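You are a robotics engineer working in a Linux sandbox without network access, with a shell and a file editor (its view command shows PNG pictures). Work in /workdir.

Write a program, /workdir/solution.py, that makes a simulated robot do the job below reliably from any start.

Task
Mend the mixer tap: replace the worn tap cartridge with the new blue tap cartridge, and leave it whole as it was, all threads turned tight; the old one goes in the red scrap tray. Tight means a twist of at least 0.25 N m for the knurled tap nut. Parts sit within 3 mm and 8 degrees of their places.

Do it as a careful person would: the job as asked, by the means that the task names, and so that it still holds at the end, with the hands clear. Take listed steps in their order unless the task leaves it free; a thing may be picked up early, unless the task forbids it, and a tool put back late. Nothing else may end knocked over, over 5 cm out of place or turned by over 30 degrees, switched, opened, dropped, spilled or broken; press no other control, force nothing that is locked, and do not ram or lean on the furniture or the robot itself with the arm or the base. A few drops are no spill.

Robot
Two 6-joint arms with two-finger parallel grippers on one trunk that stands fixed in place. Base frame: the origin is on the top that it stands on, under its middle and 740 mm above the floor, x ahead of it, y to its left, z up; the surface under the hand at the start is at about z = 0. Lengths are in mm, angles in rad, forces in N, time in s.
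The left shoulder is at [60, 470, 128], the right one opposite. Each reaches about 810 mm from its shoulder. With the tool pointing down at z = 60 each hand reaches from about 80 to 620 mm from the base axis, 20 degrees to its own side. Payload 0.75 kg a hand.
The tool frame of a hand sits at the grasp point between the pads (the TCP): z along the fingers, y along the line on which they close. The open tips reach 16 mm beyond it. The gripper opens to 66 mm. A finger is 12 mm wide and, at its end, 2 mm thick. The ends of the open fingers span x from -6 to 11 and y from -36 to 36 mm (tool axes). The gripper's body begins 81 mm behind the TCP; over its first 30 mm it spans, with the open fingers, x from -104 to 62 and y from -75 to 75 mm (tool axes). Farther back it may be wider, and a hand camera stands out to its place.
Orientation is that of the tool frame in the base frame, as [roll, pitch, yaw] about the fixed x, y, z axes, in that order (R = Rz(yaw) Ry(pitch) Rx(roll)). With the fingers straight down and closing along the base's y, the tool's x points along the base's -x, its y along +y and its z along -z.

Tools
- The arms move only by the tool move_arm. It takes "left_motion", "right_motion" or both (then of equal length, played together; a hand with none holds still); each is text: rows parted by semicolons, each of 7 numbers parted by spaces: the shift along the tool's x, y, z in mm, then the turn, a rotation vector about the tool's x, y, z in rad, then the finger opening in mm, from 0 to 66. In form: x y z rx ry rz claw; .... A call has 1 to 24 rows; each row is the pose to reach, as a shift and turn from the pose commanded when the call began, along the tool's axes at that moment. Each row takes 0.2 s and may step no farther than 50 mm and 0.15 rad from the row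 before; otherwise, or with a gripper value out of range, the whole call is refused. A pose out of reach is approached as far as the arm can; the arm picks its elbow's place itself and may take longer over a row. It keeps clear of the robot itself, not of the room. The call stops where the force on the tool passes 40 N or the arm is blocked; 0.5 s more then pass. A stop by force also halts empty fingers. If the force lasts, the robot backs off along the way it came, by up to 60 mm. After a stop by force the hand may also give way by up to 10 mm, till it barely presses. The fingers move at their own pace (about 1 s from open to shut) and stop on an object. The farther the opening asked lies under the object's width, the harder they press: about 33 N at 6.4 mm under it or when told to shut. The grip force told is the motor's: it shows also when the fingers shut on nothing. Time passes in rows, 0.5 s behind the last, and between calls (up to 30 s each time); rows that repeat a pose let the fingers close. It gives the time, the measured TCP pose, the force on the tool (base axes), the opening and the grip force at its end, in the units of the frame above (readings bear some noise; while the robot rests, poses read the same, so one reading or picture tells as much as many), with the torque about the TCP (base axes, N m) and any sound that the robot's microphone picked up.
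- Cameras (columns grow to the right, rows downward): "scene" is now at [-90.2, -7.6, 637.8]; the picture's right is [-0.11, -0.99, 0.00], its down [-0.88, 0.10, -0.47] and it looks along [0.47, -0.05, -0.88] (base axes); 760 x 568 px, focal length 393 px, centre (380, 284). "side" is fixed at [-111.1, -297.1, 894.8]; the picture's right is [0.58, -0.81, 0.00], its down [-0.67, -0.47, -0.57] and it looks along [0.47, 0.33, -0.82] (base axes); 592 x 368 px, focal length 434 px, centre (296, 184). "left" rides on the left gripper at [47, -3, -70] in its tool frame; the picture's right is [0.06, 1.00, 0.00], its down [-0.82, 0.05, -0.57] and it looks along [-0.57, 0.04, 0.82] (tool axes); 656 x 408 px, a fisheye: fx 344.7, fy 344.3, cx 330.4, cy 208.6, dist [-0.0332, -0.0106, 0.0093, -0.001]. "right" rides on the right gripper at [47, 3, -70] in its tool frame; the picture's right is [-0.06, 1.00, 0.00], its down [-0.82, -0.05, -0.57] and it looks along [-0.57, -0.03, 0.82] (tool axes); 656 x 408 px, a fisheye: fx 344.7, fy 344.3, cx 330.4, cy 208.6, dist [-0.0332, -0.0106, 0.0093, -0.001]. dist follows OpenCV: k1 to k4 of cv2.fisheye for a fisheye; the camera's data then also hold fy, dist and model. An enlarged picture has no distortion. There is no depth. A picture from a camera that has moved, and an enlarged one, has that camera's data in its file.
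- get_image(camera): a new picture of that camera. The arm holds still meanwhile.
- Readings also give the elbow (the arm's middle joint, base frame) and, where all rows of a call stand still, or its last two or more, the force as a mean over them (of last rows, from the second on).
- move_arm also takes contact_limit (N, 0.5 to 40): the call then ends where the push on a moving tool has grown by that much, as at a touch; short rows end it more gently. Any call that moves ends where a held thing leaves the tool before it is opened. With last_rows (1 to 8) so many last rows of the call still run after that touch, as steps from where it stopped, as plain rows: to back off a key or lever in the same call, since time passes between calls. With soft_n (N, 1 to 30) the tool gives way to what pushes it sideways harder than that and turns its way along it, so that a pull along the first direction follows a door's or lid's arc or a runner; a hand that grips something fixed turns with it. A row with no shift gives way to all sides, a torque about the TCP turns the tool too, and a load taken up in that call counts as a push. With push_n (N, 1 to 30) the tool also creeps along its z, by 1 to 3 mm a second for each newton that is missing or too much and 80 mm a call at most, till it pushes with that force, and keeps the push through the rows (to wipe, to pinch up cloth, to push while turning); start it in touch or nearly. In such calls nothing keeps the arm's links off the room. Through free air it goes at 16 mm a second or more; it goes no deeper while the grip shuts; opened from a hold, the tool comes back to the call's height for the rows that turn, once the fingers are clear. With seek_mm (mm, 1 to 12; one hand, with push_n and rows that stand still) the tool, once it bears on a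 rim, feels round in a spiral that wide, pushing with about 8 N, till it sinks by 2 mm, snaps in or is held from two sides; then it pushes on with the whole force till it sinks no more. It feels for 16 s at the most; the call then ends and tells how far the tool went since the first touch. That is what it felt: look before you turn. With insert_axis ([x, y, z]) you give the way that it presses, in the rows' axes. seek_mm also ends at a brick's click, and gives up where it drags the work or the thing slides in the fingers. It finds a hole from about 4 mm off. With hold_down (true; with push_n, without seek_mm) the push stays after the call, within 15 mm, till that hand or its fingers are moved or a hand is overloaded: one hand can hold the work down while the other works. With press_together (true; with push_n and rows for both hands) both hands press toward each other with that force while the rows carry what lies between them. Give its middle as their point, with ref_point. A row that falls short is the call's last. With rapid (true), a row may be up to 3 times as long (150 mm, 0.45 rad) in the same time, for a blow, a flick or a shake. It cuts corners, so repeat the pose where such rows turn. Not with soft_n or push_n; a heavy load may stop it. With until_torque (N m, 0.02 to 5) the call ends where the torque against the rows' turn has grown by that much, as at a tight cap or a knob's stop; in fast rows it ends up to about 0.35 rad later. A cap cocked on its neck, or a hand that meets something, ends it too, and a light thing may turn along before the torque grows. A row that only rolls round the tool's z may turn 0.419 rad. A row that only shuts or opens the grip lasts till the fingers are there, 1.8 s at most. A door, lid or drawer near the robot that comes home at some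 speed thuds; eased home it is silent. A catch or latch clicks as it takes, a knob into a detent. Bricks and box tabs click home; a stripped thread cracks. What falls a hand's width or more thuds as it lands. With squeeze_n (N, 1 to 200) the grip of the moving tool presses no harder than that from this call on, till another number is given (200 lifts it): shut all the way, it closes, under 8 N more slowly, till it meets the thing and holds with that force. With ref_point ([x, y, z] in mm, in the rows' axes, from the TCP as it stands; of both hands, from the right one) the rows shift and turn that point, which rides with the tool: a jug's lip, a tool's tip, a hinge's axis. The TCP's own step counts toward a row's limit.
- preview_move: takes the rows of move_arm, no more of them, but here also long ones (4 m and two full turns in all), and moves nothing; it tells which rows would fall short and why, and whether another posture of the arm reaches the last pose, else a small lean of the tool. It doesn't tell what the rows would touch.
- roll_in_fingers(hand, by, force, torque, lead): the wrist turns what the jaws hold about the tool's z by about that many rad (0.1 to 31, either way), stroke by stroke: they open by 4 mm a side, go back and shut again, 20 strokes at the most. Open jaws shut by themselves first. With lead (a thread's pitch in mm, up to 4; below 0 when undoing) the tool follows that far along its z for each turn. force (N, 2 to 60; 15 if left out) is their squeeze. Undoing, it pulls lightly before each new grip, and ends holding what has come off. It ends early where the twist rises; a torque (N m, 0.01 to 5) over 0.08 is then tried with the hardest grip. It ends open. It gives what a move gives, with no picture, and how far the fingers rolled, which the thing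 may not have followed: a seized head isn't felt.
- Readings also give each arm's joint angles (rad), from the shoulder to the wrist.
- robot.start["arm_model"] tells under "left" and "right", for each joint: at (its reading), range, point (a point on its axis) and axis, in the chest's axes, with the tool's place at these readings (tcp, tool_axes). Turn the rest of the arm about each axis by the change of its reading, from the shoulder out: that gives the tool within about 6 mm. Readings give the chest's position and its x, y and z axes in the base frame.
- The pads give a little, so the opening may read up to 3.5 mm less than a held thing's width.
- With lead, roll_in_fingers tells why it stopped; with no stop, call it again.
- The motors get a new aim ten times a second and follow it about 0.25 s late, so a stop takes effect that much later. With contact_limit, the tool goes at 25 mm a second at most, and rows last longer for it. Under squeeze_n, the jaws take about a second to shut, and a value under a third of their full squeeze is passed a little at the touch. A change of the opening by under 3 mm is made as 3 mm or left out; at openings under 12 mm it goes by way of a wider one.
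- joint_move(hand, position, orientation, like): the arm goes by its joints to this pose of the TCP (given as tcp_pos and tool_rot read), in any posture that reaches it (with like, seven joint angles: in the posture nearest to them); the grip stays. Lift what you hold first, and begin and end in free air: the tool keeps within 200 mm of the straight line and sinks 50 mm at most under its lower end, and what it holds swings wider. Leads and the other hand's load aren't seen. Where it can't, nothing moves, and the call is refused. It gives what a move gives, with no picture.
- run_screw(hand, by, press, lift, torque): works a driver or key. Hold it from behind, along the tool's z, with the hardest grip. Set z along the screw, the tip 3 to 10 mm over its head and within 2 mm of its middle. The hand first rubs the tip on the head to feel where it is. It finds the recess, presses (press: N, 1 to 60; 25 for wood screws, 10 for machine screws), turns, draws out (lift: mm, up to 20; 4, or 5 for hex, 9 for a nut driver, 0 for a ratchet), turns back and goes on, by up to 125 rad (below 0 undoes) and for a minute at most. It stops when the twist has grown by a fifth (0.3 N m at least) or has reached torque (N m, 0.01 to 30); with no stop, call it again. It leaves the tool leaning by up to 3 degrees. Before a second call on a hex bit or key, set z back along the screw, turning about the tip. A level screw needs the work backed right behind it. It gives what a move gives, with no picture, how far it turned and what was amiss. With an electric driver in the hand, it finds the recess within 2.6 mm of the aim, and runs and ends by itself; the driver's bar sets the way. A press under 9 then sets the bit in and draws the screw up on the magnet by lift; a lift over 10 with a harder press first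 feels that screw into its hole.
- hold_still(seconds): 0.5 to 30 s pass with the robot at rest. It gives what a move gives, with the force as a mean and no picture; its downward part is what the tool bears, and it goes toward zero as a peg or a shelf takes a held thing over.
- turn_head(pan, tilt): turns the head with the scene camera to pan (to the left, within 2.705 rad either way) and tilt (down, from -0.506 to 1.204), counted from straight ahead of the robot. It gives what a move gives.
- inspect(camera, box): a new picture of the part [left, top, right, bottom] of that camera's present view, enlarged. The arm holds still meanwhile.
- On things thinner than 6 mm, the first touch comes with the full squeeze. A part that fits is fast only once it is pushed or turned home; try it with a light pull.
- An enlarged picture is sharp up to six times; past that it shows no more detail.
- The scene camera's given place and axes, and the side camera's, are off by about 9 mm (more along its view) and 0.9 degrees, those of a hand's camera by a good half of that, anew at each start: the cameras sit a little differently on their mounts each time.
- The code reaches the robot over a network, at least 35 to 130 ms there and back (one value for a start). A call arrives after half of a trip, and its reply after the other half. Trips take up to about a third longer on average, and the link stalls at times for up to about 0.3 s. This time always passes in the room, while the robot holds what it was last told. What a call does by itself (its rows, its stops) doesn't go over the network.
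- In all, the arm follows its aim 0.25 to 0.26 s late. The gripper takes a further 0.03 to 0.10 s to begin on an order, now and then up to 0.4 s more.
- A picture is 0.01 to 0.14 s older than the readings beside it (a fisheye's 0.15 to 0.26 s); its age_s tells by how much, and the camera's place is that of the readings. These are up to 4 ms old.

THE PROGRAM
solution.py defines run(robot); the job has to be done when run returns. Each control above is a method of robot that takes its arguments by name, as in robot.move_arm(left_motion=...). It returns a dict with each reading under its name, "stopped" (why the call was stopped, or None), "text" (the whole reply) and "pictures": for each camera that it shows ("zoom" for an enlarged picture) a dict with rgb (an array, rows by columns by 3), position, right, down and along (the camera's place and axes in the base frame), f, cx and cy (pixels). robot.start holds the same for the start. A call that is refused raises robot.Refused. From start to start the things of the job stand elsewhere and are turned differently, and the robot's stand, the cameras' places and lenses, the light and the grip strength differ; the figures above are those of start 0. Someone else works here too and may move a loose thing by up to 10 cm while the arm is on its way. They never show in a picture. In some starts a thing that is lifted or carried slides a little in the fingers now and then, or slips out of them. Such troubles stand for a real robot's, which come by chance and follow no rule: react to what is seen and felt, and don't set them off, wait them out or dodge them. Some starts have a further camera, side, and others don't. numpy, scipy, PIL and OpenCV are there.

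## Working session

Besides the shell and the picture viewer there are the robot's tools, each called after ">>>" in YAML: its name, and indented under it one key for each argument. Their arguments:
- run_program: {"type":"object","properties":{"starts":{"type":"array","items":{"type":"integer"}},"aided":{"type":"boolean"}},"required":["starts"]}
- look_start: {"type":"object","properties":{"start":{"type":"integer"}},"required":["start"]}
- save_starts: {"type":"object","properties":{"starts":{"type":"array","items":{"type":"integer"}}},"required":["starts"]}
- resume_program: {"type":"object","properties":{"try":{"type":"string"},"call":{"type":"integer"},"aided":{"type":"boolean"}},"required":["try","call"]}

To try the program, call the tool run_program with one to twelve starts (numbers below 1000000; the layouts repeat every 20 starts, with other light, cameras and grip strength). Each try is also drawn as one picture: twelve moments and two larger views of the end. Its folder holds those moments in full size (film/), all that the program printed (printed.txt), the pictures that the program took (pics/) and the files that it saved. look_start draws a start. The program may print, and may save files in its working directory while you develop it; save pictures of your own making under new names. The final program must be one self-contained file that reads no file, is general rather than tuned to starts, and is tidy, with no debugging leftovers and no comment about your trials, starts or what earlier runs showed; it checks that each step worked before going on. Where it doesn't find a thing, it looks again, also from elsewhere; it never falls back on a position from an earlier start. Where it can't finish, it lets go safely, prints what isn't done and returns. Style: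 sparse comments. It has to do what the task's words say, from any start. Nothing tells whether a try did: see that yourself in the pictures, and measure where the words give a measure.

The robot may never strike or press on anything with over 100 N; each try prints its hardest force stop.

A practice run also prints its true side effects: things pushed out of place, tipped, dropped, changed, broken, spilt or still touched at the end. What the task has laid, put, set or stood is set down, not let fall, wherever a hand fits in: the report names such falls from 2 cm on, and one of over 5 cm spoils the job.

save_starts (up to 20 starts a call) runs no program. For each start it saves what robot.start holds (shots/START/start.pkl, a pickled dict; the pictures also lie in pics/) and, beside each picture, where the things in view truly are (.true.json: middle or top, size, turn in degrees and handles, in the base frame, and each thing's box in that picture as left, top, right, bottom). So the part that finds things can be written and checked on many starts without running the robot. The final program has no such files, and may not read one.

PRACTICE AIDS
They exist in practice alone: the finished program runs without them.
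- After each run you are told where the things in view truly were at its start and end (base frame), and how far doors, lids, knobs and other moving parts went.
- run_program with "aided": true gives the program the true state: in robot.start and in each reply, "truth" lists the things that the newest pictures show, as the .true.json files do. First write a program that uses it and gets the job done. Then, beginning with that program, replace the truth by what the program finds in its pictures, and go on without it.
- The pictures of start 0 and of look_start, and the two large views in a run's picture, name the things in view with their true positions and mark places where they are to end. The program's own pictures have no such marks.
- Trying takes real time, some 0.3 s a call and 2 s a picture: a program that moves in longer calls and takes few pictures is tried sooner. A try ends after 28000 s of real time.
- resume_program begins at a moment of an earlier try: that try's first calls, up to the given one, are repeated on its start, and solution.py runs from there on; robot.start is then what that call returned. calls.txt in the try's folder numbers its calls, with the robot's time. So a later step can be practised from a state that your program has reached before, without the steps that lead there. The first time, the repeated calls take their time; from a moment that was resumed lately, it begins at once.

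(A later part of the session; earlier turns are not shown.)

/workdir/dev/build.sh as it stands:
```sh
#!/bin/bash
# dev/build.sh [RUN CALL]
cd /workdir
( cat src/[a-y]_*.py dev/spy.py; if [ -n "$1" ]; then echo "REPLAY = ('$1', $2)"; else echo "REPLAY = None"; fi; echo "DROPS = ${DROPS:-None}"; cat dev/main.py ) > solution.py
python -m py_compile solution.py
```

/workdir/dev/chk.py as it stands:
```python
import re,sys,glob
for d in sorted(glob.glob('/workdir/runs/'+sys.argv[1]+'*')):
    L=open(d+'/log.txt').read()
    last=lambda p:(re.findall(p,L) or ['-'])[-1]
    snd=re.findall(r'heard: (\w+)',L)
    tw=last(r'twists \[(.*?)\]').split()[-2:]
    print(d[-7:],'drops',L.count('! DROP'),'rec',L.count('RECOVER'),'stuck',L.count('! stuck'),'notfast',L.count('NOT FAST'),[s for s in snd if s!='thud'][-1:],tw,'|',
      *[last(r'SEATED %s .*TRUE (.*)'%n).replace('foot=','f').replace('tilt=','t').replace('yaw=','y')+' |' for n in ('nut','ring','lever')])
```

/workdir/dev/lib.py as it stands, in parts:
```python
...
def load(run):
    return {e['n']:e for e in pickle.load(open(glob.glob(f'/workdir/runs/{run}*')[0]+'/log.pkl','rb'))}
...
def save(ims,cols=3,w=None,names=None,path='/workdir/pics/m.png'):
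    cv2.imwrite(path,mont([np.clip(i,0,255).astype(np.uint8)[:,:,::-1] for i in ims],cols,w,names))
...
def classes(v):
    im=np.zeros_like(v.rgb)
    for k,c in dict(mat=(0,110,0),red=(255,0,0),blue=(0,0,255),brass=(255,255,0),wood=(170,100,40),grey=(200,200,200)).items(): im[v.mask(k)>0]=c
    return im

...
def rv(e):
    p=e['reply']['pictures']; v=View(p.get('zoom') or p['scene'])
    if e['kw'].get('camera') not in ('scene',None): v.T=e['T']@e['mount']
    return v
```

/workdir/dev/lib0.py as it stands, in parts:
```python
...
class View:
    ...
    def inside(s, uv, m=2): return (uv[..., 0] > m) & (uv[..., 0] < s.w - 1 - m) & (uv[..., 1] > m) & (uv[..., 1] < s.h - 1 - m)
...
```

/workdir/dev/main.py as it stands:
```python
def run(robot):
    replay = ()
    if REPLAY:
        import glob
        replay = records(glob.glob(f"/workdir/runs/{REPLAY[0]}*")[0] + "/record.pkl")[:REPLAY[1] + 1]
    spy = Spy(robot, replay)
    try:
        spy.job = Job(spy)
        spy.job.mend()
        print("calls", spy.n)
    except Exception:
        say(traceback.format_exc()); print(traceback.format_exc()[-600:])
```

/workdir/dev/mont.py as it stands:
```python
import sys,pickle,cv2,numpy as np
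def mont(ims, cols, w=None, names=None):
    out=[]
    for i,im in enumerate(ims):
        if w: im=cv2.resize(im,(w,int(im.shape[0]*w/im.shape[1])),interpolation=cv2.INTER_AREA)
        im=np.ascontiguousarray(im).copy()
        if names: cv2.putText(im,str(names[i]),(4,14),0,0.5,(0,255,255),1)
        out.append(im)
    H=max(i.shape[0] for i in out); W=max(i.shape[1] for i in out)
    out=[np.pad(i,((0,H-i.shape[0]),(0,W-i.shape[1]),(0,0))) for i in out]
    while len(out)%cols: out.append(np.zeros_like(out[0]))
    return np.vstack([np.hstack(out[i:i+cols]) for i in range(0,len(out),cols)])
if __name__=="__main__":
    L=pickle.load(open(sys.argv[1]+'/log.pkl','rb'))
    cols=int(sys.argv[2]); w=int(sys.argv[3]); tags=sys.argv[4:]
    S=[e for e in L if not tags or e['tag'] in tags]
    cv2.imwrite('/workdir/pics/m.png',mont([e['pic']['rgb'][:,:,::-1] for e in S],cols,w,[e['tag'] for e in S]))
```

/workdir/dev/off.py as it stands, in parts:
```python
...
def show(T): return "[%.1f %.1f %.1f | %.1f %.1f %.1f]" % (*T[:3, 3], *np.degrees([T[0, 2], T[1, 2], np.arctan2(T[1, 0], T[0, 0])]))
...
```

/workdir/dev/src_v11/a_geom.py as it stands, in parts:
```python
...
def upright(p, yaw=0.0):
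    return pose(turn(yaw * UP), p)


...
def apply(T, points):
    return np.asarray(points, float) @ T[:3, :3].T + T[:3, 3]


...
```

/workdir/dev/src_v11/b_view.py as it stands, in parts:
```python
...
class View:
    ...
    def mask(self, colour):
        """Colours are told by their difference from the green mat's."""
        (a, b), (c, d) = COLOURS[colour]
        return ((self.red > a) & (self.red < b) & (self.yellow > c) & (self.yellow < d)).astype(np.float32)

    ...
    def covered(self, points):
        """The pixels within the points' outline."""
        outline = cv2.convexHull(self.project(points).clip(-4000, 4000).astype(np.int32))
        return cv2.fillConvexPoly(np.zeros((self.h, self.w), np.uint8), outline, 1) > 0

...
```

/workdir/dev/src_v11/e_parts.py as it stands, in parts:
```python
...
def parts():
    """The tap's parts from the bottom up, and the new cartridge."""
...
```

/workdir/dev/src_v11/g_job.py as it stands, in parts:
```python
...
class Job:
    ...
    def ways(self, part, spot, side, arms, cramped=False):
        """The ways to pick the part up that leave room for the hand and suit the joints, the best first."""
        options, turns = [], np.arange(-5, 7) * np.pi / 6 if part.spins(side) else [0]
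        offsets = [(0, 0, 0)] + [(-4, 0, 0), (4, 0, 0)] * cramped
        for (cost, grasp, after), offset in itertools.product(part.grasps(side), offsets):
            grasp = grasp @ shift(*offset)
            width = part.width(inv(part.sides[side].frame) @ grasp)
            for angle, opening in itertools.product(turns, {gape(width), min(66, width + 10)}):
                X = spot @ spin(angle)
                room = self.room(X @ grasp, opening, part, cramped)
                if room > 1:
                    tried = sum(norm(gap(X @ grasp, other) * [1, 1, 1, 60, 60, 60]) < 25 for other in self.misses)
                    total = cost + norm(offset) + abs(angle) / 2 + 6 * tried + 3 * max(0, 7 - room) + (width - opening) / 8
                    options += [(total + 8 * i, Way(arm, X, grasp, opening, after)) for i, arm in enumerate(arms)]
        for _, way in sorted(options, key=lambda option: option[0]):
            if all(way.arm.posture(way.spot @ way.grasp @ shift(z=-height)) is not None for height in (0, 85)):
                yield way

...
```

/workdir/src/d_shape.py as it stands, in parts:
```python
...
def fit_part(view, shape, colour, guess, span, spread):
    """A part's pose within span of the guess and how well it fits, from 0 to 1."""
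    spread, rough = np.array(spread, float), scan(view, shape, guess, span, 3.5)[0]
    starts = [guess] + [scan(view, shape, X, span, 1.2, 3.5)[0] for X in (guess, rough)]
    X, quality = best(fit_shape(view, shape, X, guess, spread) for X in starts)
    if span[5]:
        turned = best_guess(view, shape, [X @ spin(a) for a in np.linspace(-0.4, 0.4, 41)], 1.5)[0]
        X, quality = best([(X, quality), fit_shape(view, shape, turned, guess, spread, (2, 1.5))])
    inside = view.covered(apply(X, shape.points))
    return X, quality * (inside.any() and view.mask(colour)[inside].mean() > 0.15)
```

```bash
cd /workdir && sed -n '683,696p;956,969p;1014,1030p' runs/036_start73/log.txt | sed 's/  */ /g' | cut -c1-230
```

```text
 grasp right [5.6 -0.0 23.2 | -29.9 0.0 0.0] 2 2 40.0
 #513 t=661.2 r 21 [172.64 223.53 221.3 -0.47 -0.35 -1.76 40. ] p=[93.7, -169.9, 103.3] w=39.8 g=0.1 F=[0.4, 0.4, 3.1] T=[-0.12, 0.03, 0.16] 
 #514 pic {'camera': 'right', 'box': [110, 0, 550, 240]}
 on table lever [81.6 -122.3 1.4 | -0.3 -0.2 -75.4] 0.82 TRUE c=90 -159 10 foot=0 yaw=-74 tilt=180
 #515 t=663.3 r 2 [-1.08 -2.24 23.4 0.01 -0.01 0.04 40. ] p=[92.4, -156.8, 84.3] w=39.8 g=0.1 F=[0.5, 0.0, 3.1] T=[-0.08, 0.05, 0.13] 
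 #516 t=664.0 r 1 [-0.28 0.22 7.52 0.01 0. -0. 40. ] p=[90.2, -152.5, 78.3] w=39.8 g=0.0 F=[1.0, -0.3, 2.5] T=[-0.12, 0.04, 0.09] 
 #517 t=664.8 r 1 [ 0.5 -0.79 3.91 -0. 0. -0. 40. ] p=[89.6, -152.0, 72.8] w=39.8 g=0.1 F=[-1.2, -2.0, 0.0] T=[0.12, -0.16, -0.04] 
 #518 t=665.6 r 1 [-1.92 -1.25 1.94 0. -0.01 0. 40. ] p=[89.0, -150.1, 72.1] w=39.8 g=0.1 F=[-1.2, -1.7, 1.4] T=[-0.1, 0.08, 0.08] 
 #519 pic {'camera': 'right', 'box': [110, 0, 550, 240]}
 on table lever [82.5 -121.0 -0.4 | -1.0 -1.2 -75.9] 0.71 TRUE c=90 -159 10 foot=0 yaw=-74 tilt=180
 #520 t=667.9 r 6 [ 0.77 -4.84 40.68 0.03 -0.01 -0. 40. ] p=[89.5, -130.4, 37.2] w=39.4 g=0.0 F=[-0.4, -13.1, 6.8] T=[0.35, -0.11, -0.33] 
 #521 t=669.0 r 1 [-2.12 1.72 8.32 0. 0. -0.02 40. ] p=[91.0, -128.7, 29.9] w=39.6 g=0.0 F=[1.3, 1.5, -1.8] T=[0.09, -0.07, -0.18] stopped in row 1 (right hand): the force on the tool passed its limit at 40 N (the readings are fro
 #522 t=670.0 r 2 [ 0. 0. 0. 0. 0. 0. 40.] p=[91.0, -128.9, 29.8] w=39.8 g=0.2 F=[0.2, 2.4, -1.7] T=[0.05, -0.05, -0.12] 
 #523 t=672.0 r 7 [ -0.65 2.09 -40.17 -0.01 0. 0. 40. ] p=[94.6, -149.2, 64.4] w=39.8 g=0.1 F=[0.4, 6.3, -3.3] T=[0.11, -0.09, -0.13] 
 down [244.6 -272.9 -6.2 | -0.3 0.3 0.7] TRUE c=257 -268 51 foot=0 yaw=2 tilt=88
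 #734 t=1128.1 r 2 [ 0. 0. 0. 0. 0. 0. 47.6] p=[255.3, -279.9, 15.2] w=47.6 g=0.1 F=[-0.5, 0.1, 0.9] T=[-0.1, -0.16, 0.0] 
 #735 t=1130.7 r 10 [ -5.28 3.82 -83.98 -0. -0.02 -0.02 47.6 ] p=[193.1, -285.0, 67.2] w=47.6 g=0.1 F=[1.4, 0.2, -5.2] T=[0.11, 0.09, 0.15] 
 #736 pic {'right_motion': '87.6942 -0.0827 -82.1581 -0.3492 -0.1318 0.5231 47.6000; 93.0411 -5.7312 -67.9118 -0.7422 -0.1863 1.0413 47.6000; 100.2346 -11.3740 -52.5188 -1.1721 -0.2012 1.5097 47.6000; 108.7532 -15.9796 -35.9568 -1
 #737 pic {'right_motion': '61.6127 -1.4117 -41.4193 -0.3011 -0.0848 0.4800 47.6000; 79.1788 -6.6481 -29.9863 -0.6274 -0.1240 0.9414 47.6000; 98.4956 -12.1387 -17.7407 -0.9753 -0.1426 1.3586 47.6000; 119.3292 -16.7683 -4.6430 -1.3
 grasp right [16.1 0.0 -2.3 | -39.9 0.0 0.0] 1 0 46.0
 #738 t=1135.3 r 18 [ 200.09 -6.66 -107.52 -1.01 -0.16 1.47 46. ] p=[266.5, -269.7, 283.7] w=47.6 g=0.1 F=[-2.7, -4.0, -3.2] T=[0.12, -0.12, 0.07] 
 #739 t=1140.2 r 22 [-116.1 -61.76 146.74 -0.91 0.24 0.97 46. ] p=[340.0, -256.7, 105.3] w=47.6 g=0.1 F=[-2.8, -2.9, 4.6] T=[0.37, -0.4, -0.01] 
 #740 t=1141.0 r 1 [-4.44 -4.27 3.27 0.01 -0. 0.03 46. ] p=[339.6, -259.3, 99.9] w=47.6 g=0.1 F=[-0.1, -1.7, 3.3] T=[0.14, -0.02, 0.07] 
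 #741 pic {'camera': 'right', 'box': [110, 0, 550, 240]}
 on table lever [245.8 -265.4 4.2 | 0.6 -1.7 1.2] 0.0 TRUE c=258 -268 51 foot=0 yaw=2 tilt=90
 #742 t=1142.7 r 2 [ 0. 0. 0. 0. 0. 0. 46.] p=[339.5, -259.6, 99.5] w=47.6 g=0.0 F=[-0.6, -0.7, 3.4] T=[0.11, -0.06, 0.05] 
 #743 t=1144.7 r 7 [ 1.84 1.29 -40.21 0. 0. -0.01 46. ] p=[367.4, -260.8, 123.0] w=47.6 g=0.1 F=[-6.7, -3.2, 0.4] T=[0.0, -0.13, -0.03] 
! RECOVER lever the lever could not be picked up [161.7 -162.2 113.1 | -41.3 -0.7 178.9]
 grasp right [-8.1 -0.0 20.7 | 43.1 0.0 -0.0] 1 0 46.0
 #773 t=1357.6 r 18 [-34.53 86.59 78.96 -0.49 0.26 -1.99 46. ] p=[308.9, -310.7, 230.8] w=47.6 g=0.0 F=[-4.2, -3.6, -2.8] T=[-0.02, -0.21, -0.05] 
 #774 t=1361.6 r 17 [ -4.11 -85.49 96.61 -0.17 -0.21 -1.08 46. ] p=[329.9, -252.6, 119.3] w=47.6 g=0.0 F=[0.0, -0.1, 2.0] T=[-0.02, 0.15, 0.04] 
 #775 t=1362.4 r 1 [ 2.91 2.66 9.98 -0.01 -0.02 -0. 46. ] p=[324.8, -254.9, 109.6] w=47.6 g=0.1 F=[0.0, 0.1, 2.9] T=[-0.02, 0.11, 0.01] 
 #776 pic {'camera': 'right', 'box': [110, 0, 550, 240]}
 on table lever [240.1 -265.1 1.4 | 2.5 -1.7 1.3] 0.0 TRUE c=258 -268 51 foot=0 yaw=2 tilt=90
 #777 t=1364.2 r 2 [ 0. 0. 0. 0. 0. 0. 46.] p=[325.0, -254.9, 108.8] w=47.6 g=0.0 F=[-1.8, -0.9, 1.8] T=[0.02, 0.0, 0.03] 
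 #778 t=1366.2 r 7 [ -2.47 -1.22 -40.32 -0. 0. -0.01 46. ] p=[348.0, -255.1, 137.4] w=47.6 g=0.0 F=[-5.9, -2.7, -0.6] T=[0.09, -0.13, -0.06] 
 #779 t=1370.4 r 18 [-88.48 60.23 -42.06 0.28 0.27 1.45 46. ] p=[319.5, -322.3, 221.3] w=47.6 g=0.0 F=[6.0, 2.3, 2.6] T=[0.0, 0.16, 0.04] 
 #780 t=1374.2 r 16 [ 59.33 73.59 -63.51 0.35 -0.26 1.64 46. ] p=[284.9, -397.7, 299.4] w=47.6 g=0.0 F=[2.2, 0.5, 0.5] T=[0.04, 0.02, 0.02] 
 #781 t=1375.3 r turn_head {'pan': -0.25, 'tilt': 1.1} p=[284.8, -397.7, 299.5] w=47.6 g=0.1 F=[1.1, -0.1, 0.4] T=[0.06, 0.01, 0.02] 
 #782 t=1376.3 r hold_still {'seconds': 0.5} p=[284.8, -397.7, 299.6] w=47.6 g=0.1 F=[2.7, 0.5, 0.1] T=[0.06, 0.03, -0.01] 
 #783 pic {'camera': 'scene'}
 #784 pic {'camera': 'scene', 'box': [403, 209, 503, 284]}
search lever [ 264.14 -273.12 20. ] 0.02 0.22 0.33 -0.01 0.00 0.01 [247.0 -268.3 0.0 | 0.0 0.0 1.3] TRUE c=258 -268 51 foot=0 yaw=2 tilt=90
 #785 pic {'camera': 'scene', 'box': [405, 201, 504, 275]}
search lever [ 284.17 -283.56 20. ] 0.02 0.21 0.31 0.24 0.19 0.21 [246.9 -267.2 0.0 | 0.0 0.0 -0.6] TRUE c=258 -268 51 foot=0 yaw=2 tilt=90
```

```bash
cd /workdir && cat dev/off.py | head -60; tail -25 dev/lib.py
```

```text
# offline: replays a run up to a call with the run's own solution, then hands its state to the current code
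exec(open('/workdir/dev/lib.py').read())
def show(T): return "[%.1f %.1f %.1f | %.1f %.1f %.1f]" % (*T[:3, 3], *np.degrees([T[0, 2], T[1, 2], np.arctan2(T[1, 0], T[0, 0])]))
say=print
KEYS = {"lever": "mixer lever", "dome": "chrome dome", "ring": "hot limit ring", "nut": "knurled tap nut", "worn cartridge": "worn tap cartridge", "blue cartridge": "blue tap cartridge"}
def state(run,n):
    R=rec(run); st=R[0]; T={}
    for t in st['truth']:
        if 'centre' in t: T[t['name']]=t
    origin=np.array(T['chrome dome']['centre'])*[1,1,0]
    for e in R[1:n+1]:
        for t in e['reply'].get('truth') or []:
            if 'centre' in t: T[t['name']]=t
    class Rb:
        start=st; Refused=RuntimeError
        def true(s,p,tap=None):
            t=T[KEYS[p.name]]; c=np.array(t['centre'])-origin+(0 if tap is not None else J.tap[:3,3])
            return "TRUE c=%.0f %.0f %.0f foot=%.0f yaw=%.0f tilt=%.0f" % (*c, t["foot_top_z"][0], (t["yaw"] + 270) % 360 - 180, t["tilt"])
    J=Job(Rb()); J.tap=R[n]['tap']; J.tray=J.tap@shift(-30,330)
    # head correction
    e=next(e for e in R[1:] if e['name']=='inspect' and e['kw']['camera']=='scene'); w=R[e['n']-1]
    J.robot.get_image=lambda **k:w['reply']; J.robot.inspect=lambda **k:e['reply']
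    import io,contextlib
    with contextlib.redirect_stdout(io.StringIO()): J.find_tap(J.scene())
    return R,J,T,origin
def headview(J,e):
    J.robot.get_image=lambda **k:e['reply']; return J.scene()
    if g is None: return None
    v.T=g[0]; return v
def shot(s):
    st=pickle.load(open(f'/workdir/shots/{s}/start.pkl','rb'))
    T={}
    for f in glob.glob(f'/workdir/shots/{s}/pics/*.true.json'):
        tr=json.load(open(f)); tr=tr if isinstance(tr,list) else tr['things']
        for t in tr:
            if 'centre' in t: T[t['name']]=t
    return st,T
def classes(v):
    im=np.zeros_like(v.rgb)
    for k,c in dict(mat=(0,110,0),red=(255,0,0),blue=(0,0,255),brass=(255,255,0),wood=(170,100,40),grey=(200,200,200)).items(): im[v.mask(k)>0]=c
    return im

def rec(run):
    out=[]
    with open(glob.glob(f'/workdir/runs/{run}*')[0]+'/record.pkl','rb') as f:
        while True:
            try: out.append(pickle.load(f))
            except (EOFError,pickle.UnpicklingError): return out
def rv(e):
    p=e['reply']['pictures']; v=View(p.get('zoom') or p['scene'])
    if e['kw'].get('camera') not in ('scene',None): v.T=e['T']@e['mount']
    return v
```

```bash
cd /workdir && cat > dev/x14.py <<'E'
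exec(open('/workdir/dev/lib.py').read())
want={741,776,784,785,514}
E={}
with open('/workdir/runs/036_start73/record.pkl','rb') as f:
    while True:
        try: e=pickle.load(f)
        except Exception: break
        if e.get('n') in want: E[e['n']]=e
        if e.get('n',0)>790: break
ims=[]
for n in (741,776,784):
    v=rv(E[n]); ims+=[v.rgb,classes(v)]
save(ims,2,560)
E
python dev/x14.py
```

```text
(no output)
```

View /workdir/pics/m.png

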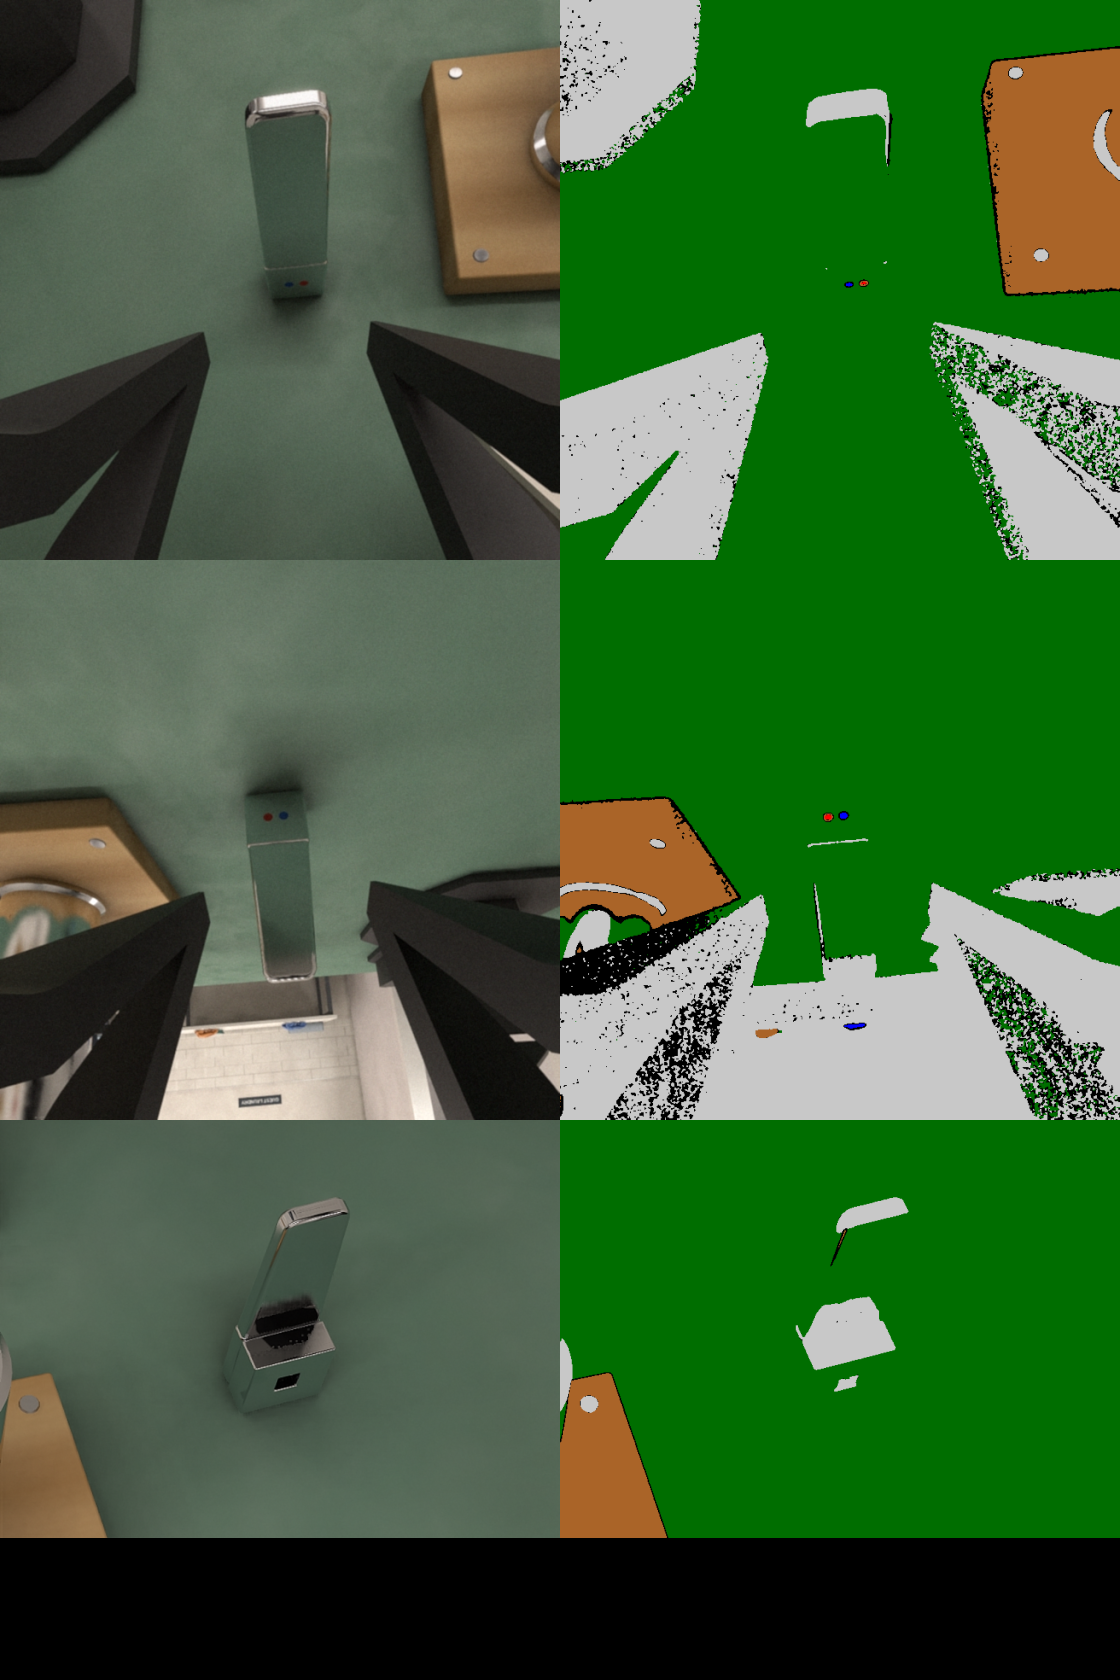

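```bash
cd /workdir && python - <<'E'
p='src/d_shape.py'; s=open(p).read()
old='''    return X, quality * (inside.any() and view.mask(colour)[inside].mean() > 0.15)
'''
new='''    least = 0.03 if colour == "grey" else 0.15  # chrome mostly mirrors what is round it
    return X, quality * (inside.any() and view.mask(colour)[inside].mean() > least)
'''
assert old in s; open(p,'w').write(s.replace(old,new))
p='src/g_job.py'; s=open(p).read()
assert '6 * tried' in s; open(p,'w').write(s.replace('6 * tried','15 * tried'))
E
cat > dev/x14.py <<'E'
exec(open('/workdir/dev/lib.py').read())
want={741,776,784,785,514}
E={}
with open('/workdir/runs/036_start73/record.pkl','rb') as f:
    while True:
        try: e=pickle.load(f)
        except Exception: break
        if e.get('n') in want: E[e['n']]=e
        if e.get('n',0)>790: break
p=parts()[4]
for n in (741,776):
    v=rv(E[n]); X,q=fit_part(v,p.sides[1],'grey',upright([244.6,-272.9,0],0.01),(24,24,8,0,0,.2),(20,20,20,.05,.05,1)); print(show(X),q, v.mask('grey')[v.covered(apply(X,p.sides[1].points))].mean())
E
python dev/x14.py
```

```text
Traceback (most recent call last):
  File "/workdir/dev/x14.py", line 12, in <module>
    v=rv(E[n]); X,q=fit_part(v,p.sides[1],'grey',upright([244.6,-272.9,0],0.01),(24,24,8,0,0,.2),(20,20,20,.05,.05,1)); print(show(X),q, v.mask('grey')[v.covered(apply(X,p.sides[1].points))].mean())
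                                                                                                                              ^^^^
NameError: name 'show' is not defined. Did you mean: 'shot'?
```

```bash
cd /workdir && sed -i 's/print(show(X),q/print(X[:3,3],q/' dev/x14.py && python dev/x14.py
```

```text
[ 245.77 -265.37    4.15] 0.628 0.14183861
[ 243.16 -264.8     3.13] 0.5674740484429066 0.14198543
```

```bash
cd /workdir && DROPS='{"all":0.10}' dev/build.sh && tail -3 solution.py
```

```text
        print("calls", spy.n)
    except Exception:
        say(traceback.format_exc()); print(traceback.format_exc()[-600:])
```

>>> run_program:
  starts: [70,73,80,81,82,83,84,85,86,87,88,89]
  aided: true

```text
start 70: the program ran to its end; ended at 665 s after 520 calls; force stops 0; side effects: none; picture: runs/037_start70/film.png
truly, at the start (base frame, mm): blue tap cartridge middle [117.0, -248.0, 40.0], turned 154.0 degrees; chrome dome middle [200.0, -100.0, 131.0], turned -90.0 degrees; mixer lever middle [166.0, -100.0, 178.0], turned -90.0 degrees; red scrap tray top [170.0, 230.0, 4.0], turned -90.0 degrees; mixer tap leaflet middle [422.0, -60.0, 133.0], turned -100.0 degrees; red scrap tray middle [170.0, 230.0, 13.0], turned -90.0 degrees
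truly, at the end (base frame, mm): blue tap cartridge middle [198.0, -99.0, 140.0], turned -90.0 degrees; chrome dome middle [201.0, -100.0, 131.0], turned -89.0 degrees; mixer lever middle [166.0, -100.0, 178.0], turned -90.0 degrees; worn tap cartridge middle [156.0, 234.0, 44.0], turned -90.0 degrees; red scrap tray top [170.0, 230.0, 4.0], turned -90.0 degrees; red scrap tray middle [170.0, 230.0, 13.0], turned -90.0 degrees; mixer tap leaflet middle [422.0, -60.0, 133.0], turned -100.0 degrees
The tap is mended and the worn cartridge is in the tray.
calls 520

start 73: the program ran to its end; ended at 944 s after 618 calls; force stops 0; side effects: none; picture: runs/037_start73/film.png
truly, at the start (base frame, mm): blue tap cartridge middle [237.0, -238.0, 40.0], turned 34.0 degrees; chrome dome middle [200.0, -100.0, 131.0], turned -90.0 degrees; mixer lever middle [166.0, -100.0, 178.0], turned -90.0 degrees; red scrap tray top [170.0, 230.0, 4.0], turned -90.0 degrees; red scrap tray middle [170.0, 230.0, 13.0], turned -90.0 degrees
truly, at the end (base frame, mm): blue tap cartridge middle [198.0, -100.0, 140.0], turned -89.0 degrees; chrome dome middle [200.0, -100.0, 131.0], turned -88.0 degrees; mixer lever middle [166.0, -101.0, 178.0], turned -89.0 degrees; worn tap cartridge middle [154.0, 241.0, 44.0], turned -91.0 degrees; red scrap tray top [170.0, 230.0, 4.0], turned -90.0 degrees; red scrap tray middle [170.0, 230.0, 13.0], turned -90.0 degrees
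The tap is mended and the worn cartridge is in the tray.
calls 618

start 80: the program ran to its end; ended at 731 s after 591 calls; force stops 0; side effects: none; picture: runs/037_start80/film.png
truly, at the start (base frame, mm): blue tap cartridge middle [213.0, -172.0, 40.0], turned -172.0 degrees; chrome dome middle [350.0, -150.0, 131.0], turned -90.0 degrees; mixer lever middle [315.0, -150.0, 178.0], turned -90.0 degrees; red scrap tray top [320.0, 180.0, 4.0], turned -90.0 degrees; red scrap tray middle [320.0, 180.0, 13.0], turned -90.0 degrees
truly, at the end (base frame, mm): blue tap cartridge middle [348.0, -150.0, 140.0], turned -89.0 degrees; chrome dome middle [350.0, -151.0, 131.0], turned -88.0 degrees; mixer lever middle [316.0, -150.0, 178.0], turned -89.0 degrees; worn tap cartridge middle [312.0, 195.0, 44.0], turned -90.0 degrees; red scrap tray top [320.0, 180.0, 4.0], turned -90.0 degrees; red scrap tray middle [320.0, 180.0, 13.0], turned -90.0 degrees
The tap is mended and the worn cartridge is in the tray.
calls 591

start 81: the program ran to its end; ended at 611 s after 515 calls; force stops 0; side effects: none; picture: runs/037_start81/film.png
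truly, at the start (base frame, mm): blue tap cartridge middle [260.0, -246.0, 40.0], turned 42.0 degrees; chrome dome middle [300.0, -100.0, 131.0], turned -90.0 degrees; mixer lever middle [266.0, -100.0, 178.0], turned -90.0 degrees; red scrap tray top [270.0, 230.0, 4.0], turned -90.0 degrees; mixer tap leaflet middle [497.0, 7.0, 133.0], turned -94.0 degrees; red scrap tray middle [270.0, 230.0, 13.0], turned -90.0 degrees
truly, at the end (base frame, mm): blue tap cartridge middle [298.0, -100.0, 140.0], turned -89.0 degrees; chrome dome middle [299.0, -101.0, 131.0], turned -88.0 degrees; mixer lever middle [266.0, -100.0, 178.0], turned -89.0 degrees; worn tap cartridge middle [255.0, 242.0, 44.0], turned -88.0 degrees; red scrap tray top [270.0, 230.0, 4.0], turned -90.0 degrees; red scrap tray middle [270.0, 230.0, 13.0], turned -90.0 degrees
The tap is mended and the worn cartridge is in the tray.
calls 515

start 82: the program ran to its end; ended at 685 s after 569 calls; force stops 0; side effects: none; picture: runs/037_start82/film.png
truly, at the start (base frame, mm): blue tap cartridge middle [174.0, -222.0, 40.0], turned 169.0 degrees; chrome dome middle [200.0, -100.0, 131.0], turned -90.0 degrees; mixer lever middle [166.0, -100.0, 178.0], turned -90.0 degrees; red scrap tray top [170.0, 230.0, 4.0], turned -90.0 degrees; mixer tap leaflet middle [433.0, -46.0, 133.0], turned -93.0 degrees; red scrap tray middle [170.0, 230.0, 13.0], turned -90.0 degrees
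truly, at the end (base frame, mm): blue tap cartridge middle [198.0, -99.0, 140.0], turned -89.0 degrees; chrome dome middle [200.0, -100.0, 131.0], turned -90.0 degrees; mixer lever middle [166.0, -100.0, 178.0], turned -90.0 degrees; worn tap cartridge middle [162.0, 247.0, 44.0], turned 178.0 degrees; red scrap tray top [170.0, 230.0, 4.0], turned -90.0 degrees; red scrap tray middle [170.0, 230.0, 13.0], turned -90.0 degrees; mixer tap leaflet middle [433.0, -46.0, 133.0], turned -93.0 degrees
The tap is mended and the worn cartridge is in the tray.
calls 569

start 83: the program ran to its end; ended at 600 s after 477 calls; force stops 0; side effects: none; picture: runs/037_start83/film.png
truly, at the start (base frame, mm): blue tap cartridge middle [104.0, -254.0, 40.0], turned -64.0 degrees; chrome dome middle [250.0, -50.0, 131.0], turned -90.0 degrees; mixer lever middle [215.0, -50.0, 178.0], turned -90.0 degrees; red scrap tray top [220.0, 280.0, 4.0], turned -90.0 degrees; mixer tap leaflet middle [470.0, -128.0, 133.0], turned -103.0 degrees; red scrap tray middle [220.0, 280.0, 13.0], turned -90.0 degrees
truly, at the end (base frame, mm): blue tap cartridge middle [248.0, -50.0, 140.0], turned -91.0 degrees; chrome dome middle [250.0, -50.0, 131.0], turned -90.0 degrees; mixer lever middle [215.0, -50.0, 178.0], turned -90.0 degrees; worn tap cartridge middle [204.0, 292.0, 44.0], turned -90.0 degrees; red scrap tray top [220.0, 280.0, 4.0], turned -90.0 degrees; red scrap tray middle [220.0, 280.0, 13.0], turned -90.0 degrees; mixer tap leaflet middle [470.0, -128.0, 133.0], turned -103.0 degrees
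The tap is mended and the worn cartridge is in the tray.
calls 477

start 84: the program ran to its end; ended at 692 s after 568 calls; force stops 0; side effects: none; picture: runs/037_start84/film.png
truly, at the start (base frame, mm): blue tap cartridge middle [119.0, -328.0, 40.0], turned -171.0 degrees; chrome dome middle [250.0, -50.0, 131.0], turned -90.0 degrees; mixer lever middle [216.0, -50.0, 178.0], turned -90.0 degrees; red scrap tray top [220.0, 280.0, 4.0], turned -90.0 degrees; mixer tap leaflet middle [470.0, 3.0, 133.0], turned -88.0 degrees; red scrap tray middle [220.0, 280.0, 13.0], turned -90.0 degrees
truly, at the end (base frame, mm): blue tap cartridge middle [248.0, -50.0, 140.0], turned -89.0 degrees; chrome dome middle [250.0, -50.0, 131.0], turned -91.0 degrees; mixer lever middle [216.0, -50.0, 178.0], turned -90.0 degrees; worn tap cartridge middle [213.0, 291.0, 44.0], turned -92.0 degrees; red scrap tray top [220.0, 280.0, 4.0], turned -90.0 degrees; red scrap tray middle [220.0, 280.0, 13.0], turned -90.0 degrees
The tap is mended and the worn cartridge is in the tray.
calls 568

start 85: the program ran to its end; ended at 1077 s after 779 calls; force stops 0; side effects: none; picture: runs/037_start85/film.png
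truly, at the start (base frame, mm): blue tap cartridge middle [127.0, -115.0, 40.0], turned 137.0 degrees; chrome dome middle [250.0, -150.0, 131.0], turned -90.0 degrees; mixer lever middle [215.0, -150.0, 178.0], turned -90.0 degrees; red scrap tray top [220.0, 180.0, 4.0], turned -90.0 degrees; mixer tap leaflet middle [474.0, -280.0, 133.0], turned -100.0 degrees; red scrap tray middle [220.0, 180.0, 13.0], turned -90.0 degrees
truly, at the end (base frame, mm): blue tap cartridge middle [248.0, -150.0, 140.0], turned -90.0 degrees; chrome dome middle [249.0, -150.0, 131.0], turned -89.0 degrees; mixer lever middle [216.0, -150.0, 178.0], turned -89.0 degrees; worn tap cartridge middle [208.0, 195.0, 44.0], turned -91.0 degrees; red scrap tray top [220.0, 180.0, 4.0], turned -90.0 degrees; mixer tap leaflet middle [474.0, -280.0, 133.0], turned -100.0 degrees; red scrap tray middle [220.0, 180.0, 13.0], turned -90.0 degrees
The tap is mended and the worn cartridge is in the tray.
calls 779

start 86: the program ran to its end; ended at 731 s after 554 calls; force stops 0; side effects: none; picture: runs/037_start86/film.png
truly, at the start (base frame, mm): blue tap cartridge middle [178.0, -224.0, 40.0], turned -26.0 degrees; chrome dome middle [200.0, -100.0, 131.0], turned -90.0 degrees; mixer lever middle [166.0, -100.0, 178.0], turned -90.0 degrees; red scrap tray top [170.0, 230.0, 4.0], turned -90.0 degrees; mixer tap leaflet middle [428.0, -59.0, 133.0], turned -83.0 degrees; red scrap tray middle [170.0, 230.0, 13.0], turned -90.0 degrees
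truly, at the end (base frame, mm): blue tap cartridge middle [198.0, -100.0, 140.0], turned -89.0 degrees; chrome dome middle [200.0, -100.0, 131.0], turned -90.0 degrees; mixer lever middle [166.0, -101.0, 178.0], turned -89.0 degrees; worn tap cartridge middle [156.0, 238.0, 44.0], turned -90.0 degrees; red scrap tray top [170.0, 230.0, 4.0], turned -90.0 degrees; red scrap tray middle [170.0, 230.0, 13.0], turned -90.0 degrees; mixer tap leaflet middle [428.0, -59.0, 133.0], turned -83.0 degrees
The tap is mended and the worn cartridge is in the tray.
calls 554

start 87: the program ran to its end; ended at 767 s after 146 calls; force stops 0; side effects: none; picture: runs/037_start87/film.png
truly, at the start (base frame, mm): blue tap cartridge middle [55.0, -275.0, 40.0], turned -77.0 degrees; chrome dome middle [200.0, -100.0, 131.0], turned -90.0 degrees; mixer lever middle [165.0, -100.0, 178.0], turned -90.0 degrees; red scrap tray top [170.0, 230.0, 4.0], turned -90.0 degrees; mixer tap leaflet middle [422.0, 11.0, 133.0], turned -72.0 degrees; red scrap tray middle [170.0, 230.0, 13.0], turned -90.0 degrees
truly, at the end (base frame, mm): blue tap cartridge middle [55.0, -275.0, 40.0], turned -77.0 degrees; hot limit ring middle [200.0, -100.0, 148.0], turned -90.0 degrees; chrome dome middle [201.0, -100.0, 131.0], turned -90.0 degrees; mixer lever middle [107.0, -84.0, 23.0], turned -70.0 degrees; worn tap cartridge middle [198.0, -100.0, 140.0], turned -90.0 degrees; red scrap tray top [170.0, 230.0, 4.0], turned -90.0 degrees; red scrap tray middle [170.0, 230.0, 13.0], turned -90.0 degrees
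Stopped: the lever is out of reach. Not done: take off the lever; take off the dome; take off the ring; take off the nut; put the worn cartridge in the tray; fit the blue cartridge; fit the nut; fit the ring; fit the dome; fit the lever
calls 146

start 88: the program ran to its end; ended at 1351 s after 752 calls; force stops 1, the hardest at 47 N; side effects: none; picture: runs/037_start88/film.png
truly, at the start (base frame, mm): blue tap cartridge middle [232.0, -306.0, 40.0], turned -105.0 degrees; chrome dome middle [250.0, -50.0, 131.0], turned -90.0 degrees; mixer lever middle [216.0, -50.0, 178.0], turned -90.0 degrees; red scrap tray top [220.0, 280.0, 4.0], turned -90.0 degrees; mixer tap leaflet middle [511.0, -173.0, 133.0], turned -95.0 degrees; red scrap tray middle [220.0, 280.0, 13.0], turned -90.0 degrees
truly, at the end (base frame, mm): blue tap cartridge middle [248.0, -49.0, 140.0], turned -90.0 degrees; knurled tap nut middle [33.0, -198.0, 25.0], turned -89.0 degrees; hot limit ring middle [137.0, -202.0, 5.0], turned -65.0 degrees; chrome dome middle [100.0, -209.0, 28.0], turned 33.0 degrees; mixer lever middle [210.0, -219.0, 7.0], turned -89.0 degrees; worn tap cartridge middle [205.0, 298.0, 44.0], turned -90.0 degrees; red scrap tray top [220.0, 280.0, 4.0], turned -90.0 degrees; red scrap tray middle [220.0, 280.0, 13.0], turned -90.0 degrees; mixer tap leaflet middle [511.0, -173.0, 133.0], turned -95.0 degrees
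Stopped: the nut was not found. Not done: fit the nut; fit the ring; fit the dome; fit the lever
calls 752

start 89: the program ran to its end; ended at 948 s after 589 calls; force stops 0; side effects: bt nut on the floor; picture: runs/037_start89/film.png
truly, at the start (base frame, mm): blue tap cartridge middle [240.0, -189.0, 40.0], turned 80.0 degrees; chrome dome middle [250.0, -50.0, 131.0], turned -90.0 degrees; mixer lever middle [215.0, -50.0, 178.0], turned -90.0 degrees; red scrap tray top [220.0, 280.0, 4.0], turned -90.0 degrees; mixer tap leaflet middle [496.0, 47.0, 133.0], turned -109.0 degrees; red scrap tray middle [220.0, 280.0, 13.0], turned -90.0 degrees
truly, at the end (base frame, mm): blue tap cartridge middle [248.0, -50.0, 140.0], turned -90.0 degrees; hot limit ring middle [329.0, -262.0, 5.0], turned -89.0 degrees; chrome dome middle [155.0, -215.0, 31.0], turned -90.0 degrees; mixer lever middle [73.0, -141.0, 7.0], turned -91.0 degrees; worn tap cartridge middle [212.0, 289.0, 44.0], turned -89.0 degrees; red scrap tray top [220.0, 280.0, 4.0], turned -90.0 degrees; red scrap tray middle [220.0, 280.0, 13.0], turned -90.0 degrees
Stopped: the nut was not found. Not done: fit the nut; fit the ring; fit the dome; fit the lever
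calls 589
```

```bash
cd /workdir && python dev/chk.py 037 | cut -c1-200; for r in 87 88 89; do echo == $r; grep -n "DROP\|  grasp\|RECOVER\|stopped in\|down \[" runs/037_start$r/log.txt | sed 's/  */ /g' | cut -c1-170 | tail -22; done
```

```text
start70 drops 2 rec 1 stuck 2 notfast 0 ['snap'] ['0.38', '0.5'] | c=0 0 130 f117 y-103 t0 | c=0 0 148 f144 y0 t0 | c=-34 0 178 f167 y0 t0 |
start73 drops 2 rec 1 stuck 1 notfast 0 ['snap'] ['0.38', '0.46'] | c=0 0 130 f117 y-105 t0 | c=0 1 148 f144 y0 t0 | c=-34 -1 178 f167 y1 t0 |
start80 drops 1 rec 1 stuck 0 notfast 0 ['snap'] ['0.3', '0.47'] | c=0 0 130 f117 y-67 t0 | c=0 0 148 f144 y0 t0 | c=-34 0 178 f167 y1 t0 |
start81 drops 2 rec 2 stuck 1 notfast 0 ['snap'] ['0.27', '0.51'] | c=0 0 130 f117 y-73 t0 | c=0 0 148 f144 y2 t0 | c=-34 0 178 f167 y1 t0 |
start82 drops 4 rec 3 stuck 1 notfast 0 ['snap'] ['0.39', '0.53'] | c=0 0 130 f117 y-93 t0 | c=0 1 148 f144 y0 t0 | c=-34 0 178 f167 y0 t0 |
start83 drops 1 rec 1 stuck 0 notfast 0 ['snap'] ['0.41', '0.45'] | c=0 0 130 f117 y-87 t0 | c=0 0 148 f144 y0 t0 | c=-35 0 178 f167 y0 t0 |
start84 drops 2 rec 2 stuck 1 notfast 0 ['snap'] ['0.42', '0.48'] | c=0 0 130 f117 y-81 t0 | c=0 0 148 f144 y-1 t0 | c=-34 0 178 f167 y0 t0 |
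start85 drops 2 rec 3 stuck 1 notfast 0 ['snap'] ['0.42', '0.49'] | c=0 0 130 f117 y-102 t0 | c=0 1 148 f144 y120 t0 | c=-34 0 178 f167 y1 t0 |
start86 drops 1 rec 2 stuck 2 notfast 0 ['snap'] ['0.45', '0.52'] | c=0 0 130 f117 y-104 t0 | c=0 0 148 f144 y0 t0 | c=-34 -1 178 f167 y1 t0 |
start87 drops 1 rec 6 stuck 0 notfast 0 ['pop'] ['-'] | - | - | c=-93 16 23 f0 y20 t165 |
start88 drops 2 rec 9 stuck 0 notfast 0 ['pop'] ['-'] | c=-217 -148 25 f0 y1 t36 | - | - |
start89 drops 2 rec 7 stuck 0 notfast 0 ['pop'] ['-'] | c=-355 -805 -726 f-740 y-174 t0 | - | - |
== 87
46:! DROP lever [3.1 -1.4 211.2 | 0.3 -0.0 179.8] 0.0
48:! RECOVER lever the lever slipped out of the fingers [1.4 -1.7 204.9 | -0.1 -0.7 -179.7]
73:! RECOVER lever the lever is out of reach [71.8 -307.6 295.4 | -0.0 1.5 179.2]
94:! RECOVER lever the lever is out of reach [74.3 -305.3 299.9 | 0.1 0.7 179.4]
118:! RECOVER lever the lever is out of reach [74.2 -305.9 297.8 | -0.4 0.5 179.4]
153:! RECOVER lever the lever is out of reach [72.5 -305.7 298.1 | -0.0 0.7 179.3]
182:! RECOVER lever the lever is out of reach [71.4 -305.9 297.3 | -0.5 0.1 179.3]
== 88
211: down [101.2 -215.5 -0.5 | -0.3 -0.3 -0.2] TRUE c=104 -219 5 foot=0 yaw=30 tilt=0
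260:! DROP nut [-94.9 -54.5 186.0 | 0.0 0.2 -178.9] 0.0
262:! RECOVER nut the nut slipped out of the fingers [-92.1 -61.2 191.5 | -0.0 0.4 -179.8]
281: grasp right [0.0 0.0 0.0 | 0.0 0.0 0.0] 0 0 65.0
313: #248 t=325.6 r 8 [ -1.37 -12.66 43.86 -0. 0.01 0.51 39. ] p=[39.4, -197.2, 79.0] w=49.3 g=24.1 F=[0.2, -1.3, -1.5] T=[0.17, 0.05, -0.03] stopped in row 8 (right hand
316:stopped in row 8 (right hand): the force on the tool passed its limit at 47 N (the readings are from after the stop); the commanded pose is now the measured one
329: down [28.9 -193.3 5.1 | 0.1 -0.2 -0.2] TRUE c=26 -198 28 foot=0 yaw=1 tilt=54
360: down [128.0 61.5 -2.1 | 0.2 -0.6 -0.1] TRUE c=123 59 40 foot=0 yaw=0 tilt=0
366: grasp left [0.0 0.0 0.0 | 0.0 0.0 0.0] 0 0 30
398: down [220.0 299.1 3.8 | -0.1 0.2 -0.1] TRUE c=206 298 44 foot=4 yaw=0 tilt=1
407: grasp right [0.0 0.0 0.0 | 0.0 0.0 0.0] 0 0 30
418: grasp right [0.0 0.0 0.0 | 0.0 0.0 0.0] 0 0 30
479: grasp right [0.0 0.0 0.0 | 0.0 0.0 0.0] 0 0 65.0
556: grasp right [0.0 0.0 0.0 | 0.0 0.0 0.0] 0 0 65.0
625:! RECOVER nut the nut was not found [26.9 -359.3 296.5 | -0.3 1.1 -179.9]
691:! RECOVER nut the nut was not found [27.8 -357.2 296.7 | -0.6 0.8 179.9]
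756:! RECOVER nut the nut was not found [26.7 -357.1 296.7 | -0.1 0.9 180.0]
779:! RECOVER nut the nut was not gripped [-3.5 0.4 119.3 | -0.4 -1.4 179.7]
848: grasp right [0.0 0.0 0.0 | 0.0 0.0 0.0] 0 0 65.0
918: grasp right [41.9 0.0 13.9 | -57.3 0.0 0.0] 1 1 65.0
983:! RECOVER nut the nut was not found [27.6 -357.2 295.2 | -0.4 0.9 -179.8]
1051:! RECOVER nut the nut was not found [27.5 -357.8 297.3 | -0.4 0.9 -179.6]
== 89
60:! DROP lever [-105.7 -54.2 167.3 | 9.8 0.4 179.7] 0.02
62:! RECOVER lever the lever slipped out of the fingers [-101.6 -62.0 155.0 | 7.7 -1.7 177.9]
76: grasp right [5.9 0.0 1.3 | -16.9 0.0 0.0] 0 0 46.0
111: down [108.7 -138.4 -0.6 | -0.3 -0.2 0.8] TRUE c=70 -135 7 foot=-13 yaw=0 tilt=11
116: grasp right [0.0 0.0 0.0 | -0.0 0.0 0.0] 0 0 46.0
149: down [108.9 -139.6 -0.1 | -0.2 -0.0 0.2] TRUE c=72 -136 8 foot=-10 yaw=-1 tilt=8
188: down [155.1 -212.3 -0.5 | 0.1 -0.0 0.4] TRUE c=153 -210 31 foot=0 yaw=0 tilt=0
223: down [328.8 -258.8 0.0 | -0.2 -0.1 0.8] TRUE c=328 -257 5 foot=0 yaw=1 tilt=0
282: down [247.5 -276.4 1.7 | -0.1 0.2 0.2] TRUE c=247 -275 14 foot=1 yaw=-69 tilt=0
316: down [128.6 60.7 -4.1 | 0.1 -0.1 0.2] TRUE c=124 62 40 foot=0 yaw=0 tilt=0
322: grasp left [0.0 0.0 0.0 | 0.0 0.0 0.0] 0 0 30
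355: down [208.2 295.5 3.9 | -0.0 -0.0 0.8] TRUE c=211 294 44 foot=4 yaw=1 tilt=0
364: grasp right [0.0 0.0 0.0 | 0.0 0.0 0.0] 0 0 30
425: grasp right [0.0 0.0 0.0 | 0.0 0.0 0.0] 0 0 65.0
445:! DROP nut [28.4 -101.3 223.1 | 1.4 -0.6 175.6] -0.18
447:! RECOVER nut the nut slipped out of the fingers [-3.2 -90.6 214.4 | 9.4 -0.3 179.5]
505:! RECOVER nut the nut was not found [25.5 -362.5 296.5 | -0.5 1.0 179.4]
568:! RECOVER nut the nut was not found [24.6 -362.3 296.6 | -0.6 0.9 179.6]
631:! RECOVER nut the nut was not found [25.2 -362.3 296.7 | -0.4 1.0 179.5]
693:! RECOVER nut the nut was not found [24.6 -361.9 297.6 | -0.5 0.8 179.5]
755:! RECOVER nut the nut is out of reach [23.2 -363.2 298.2 | -0.1 1.0 179.4]
```

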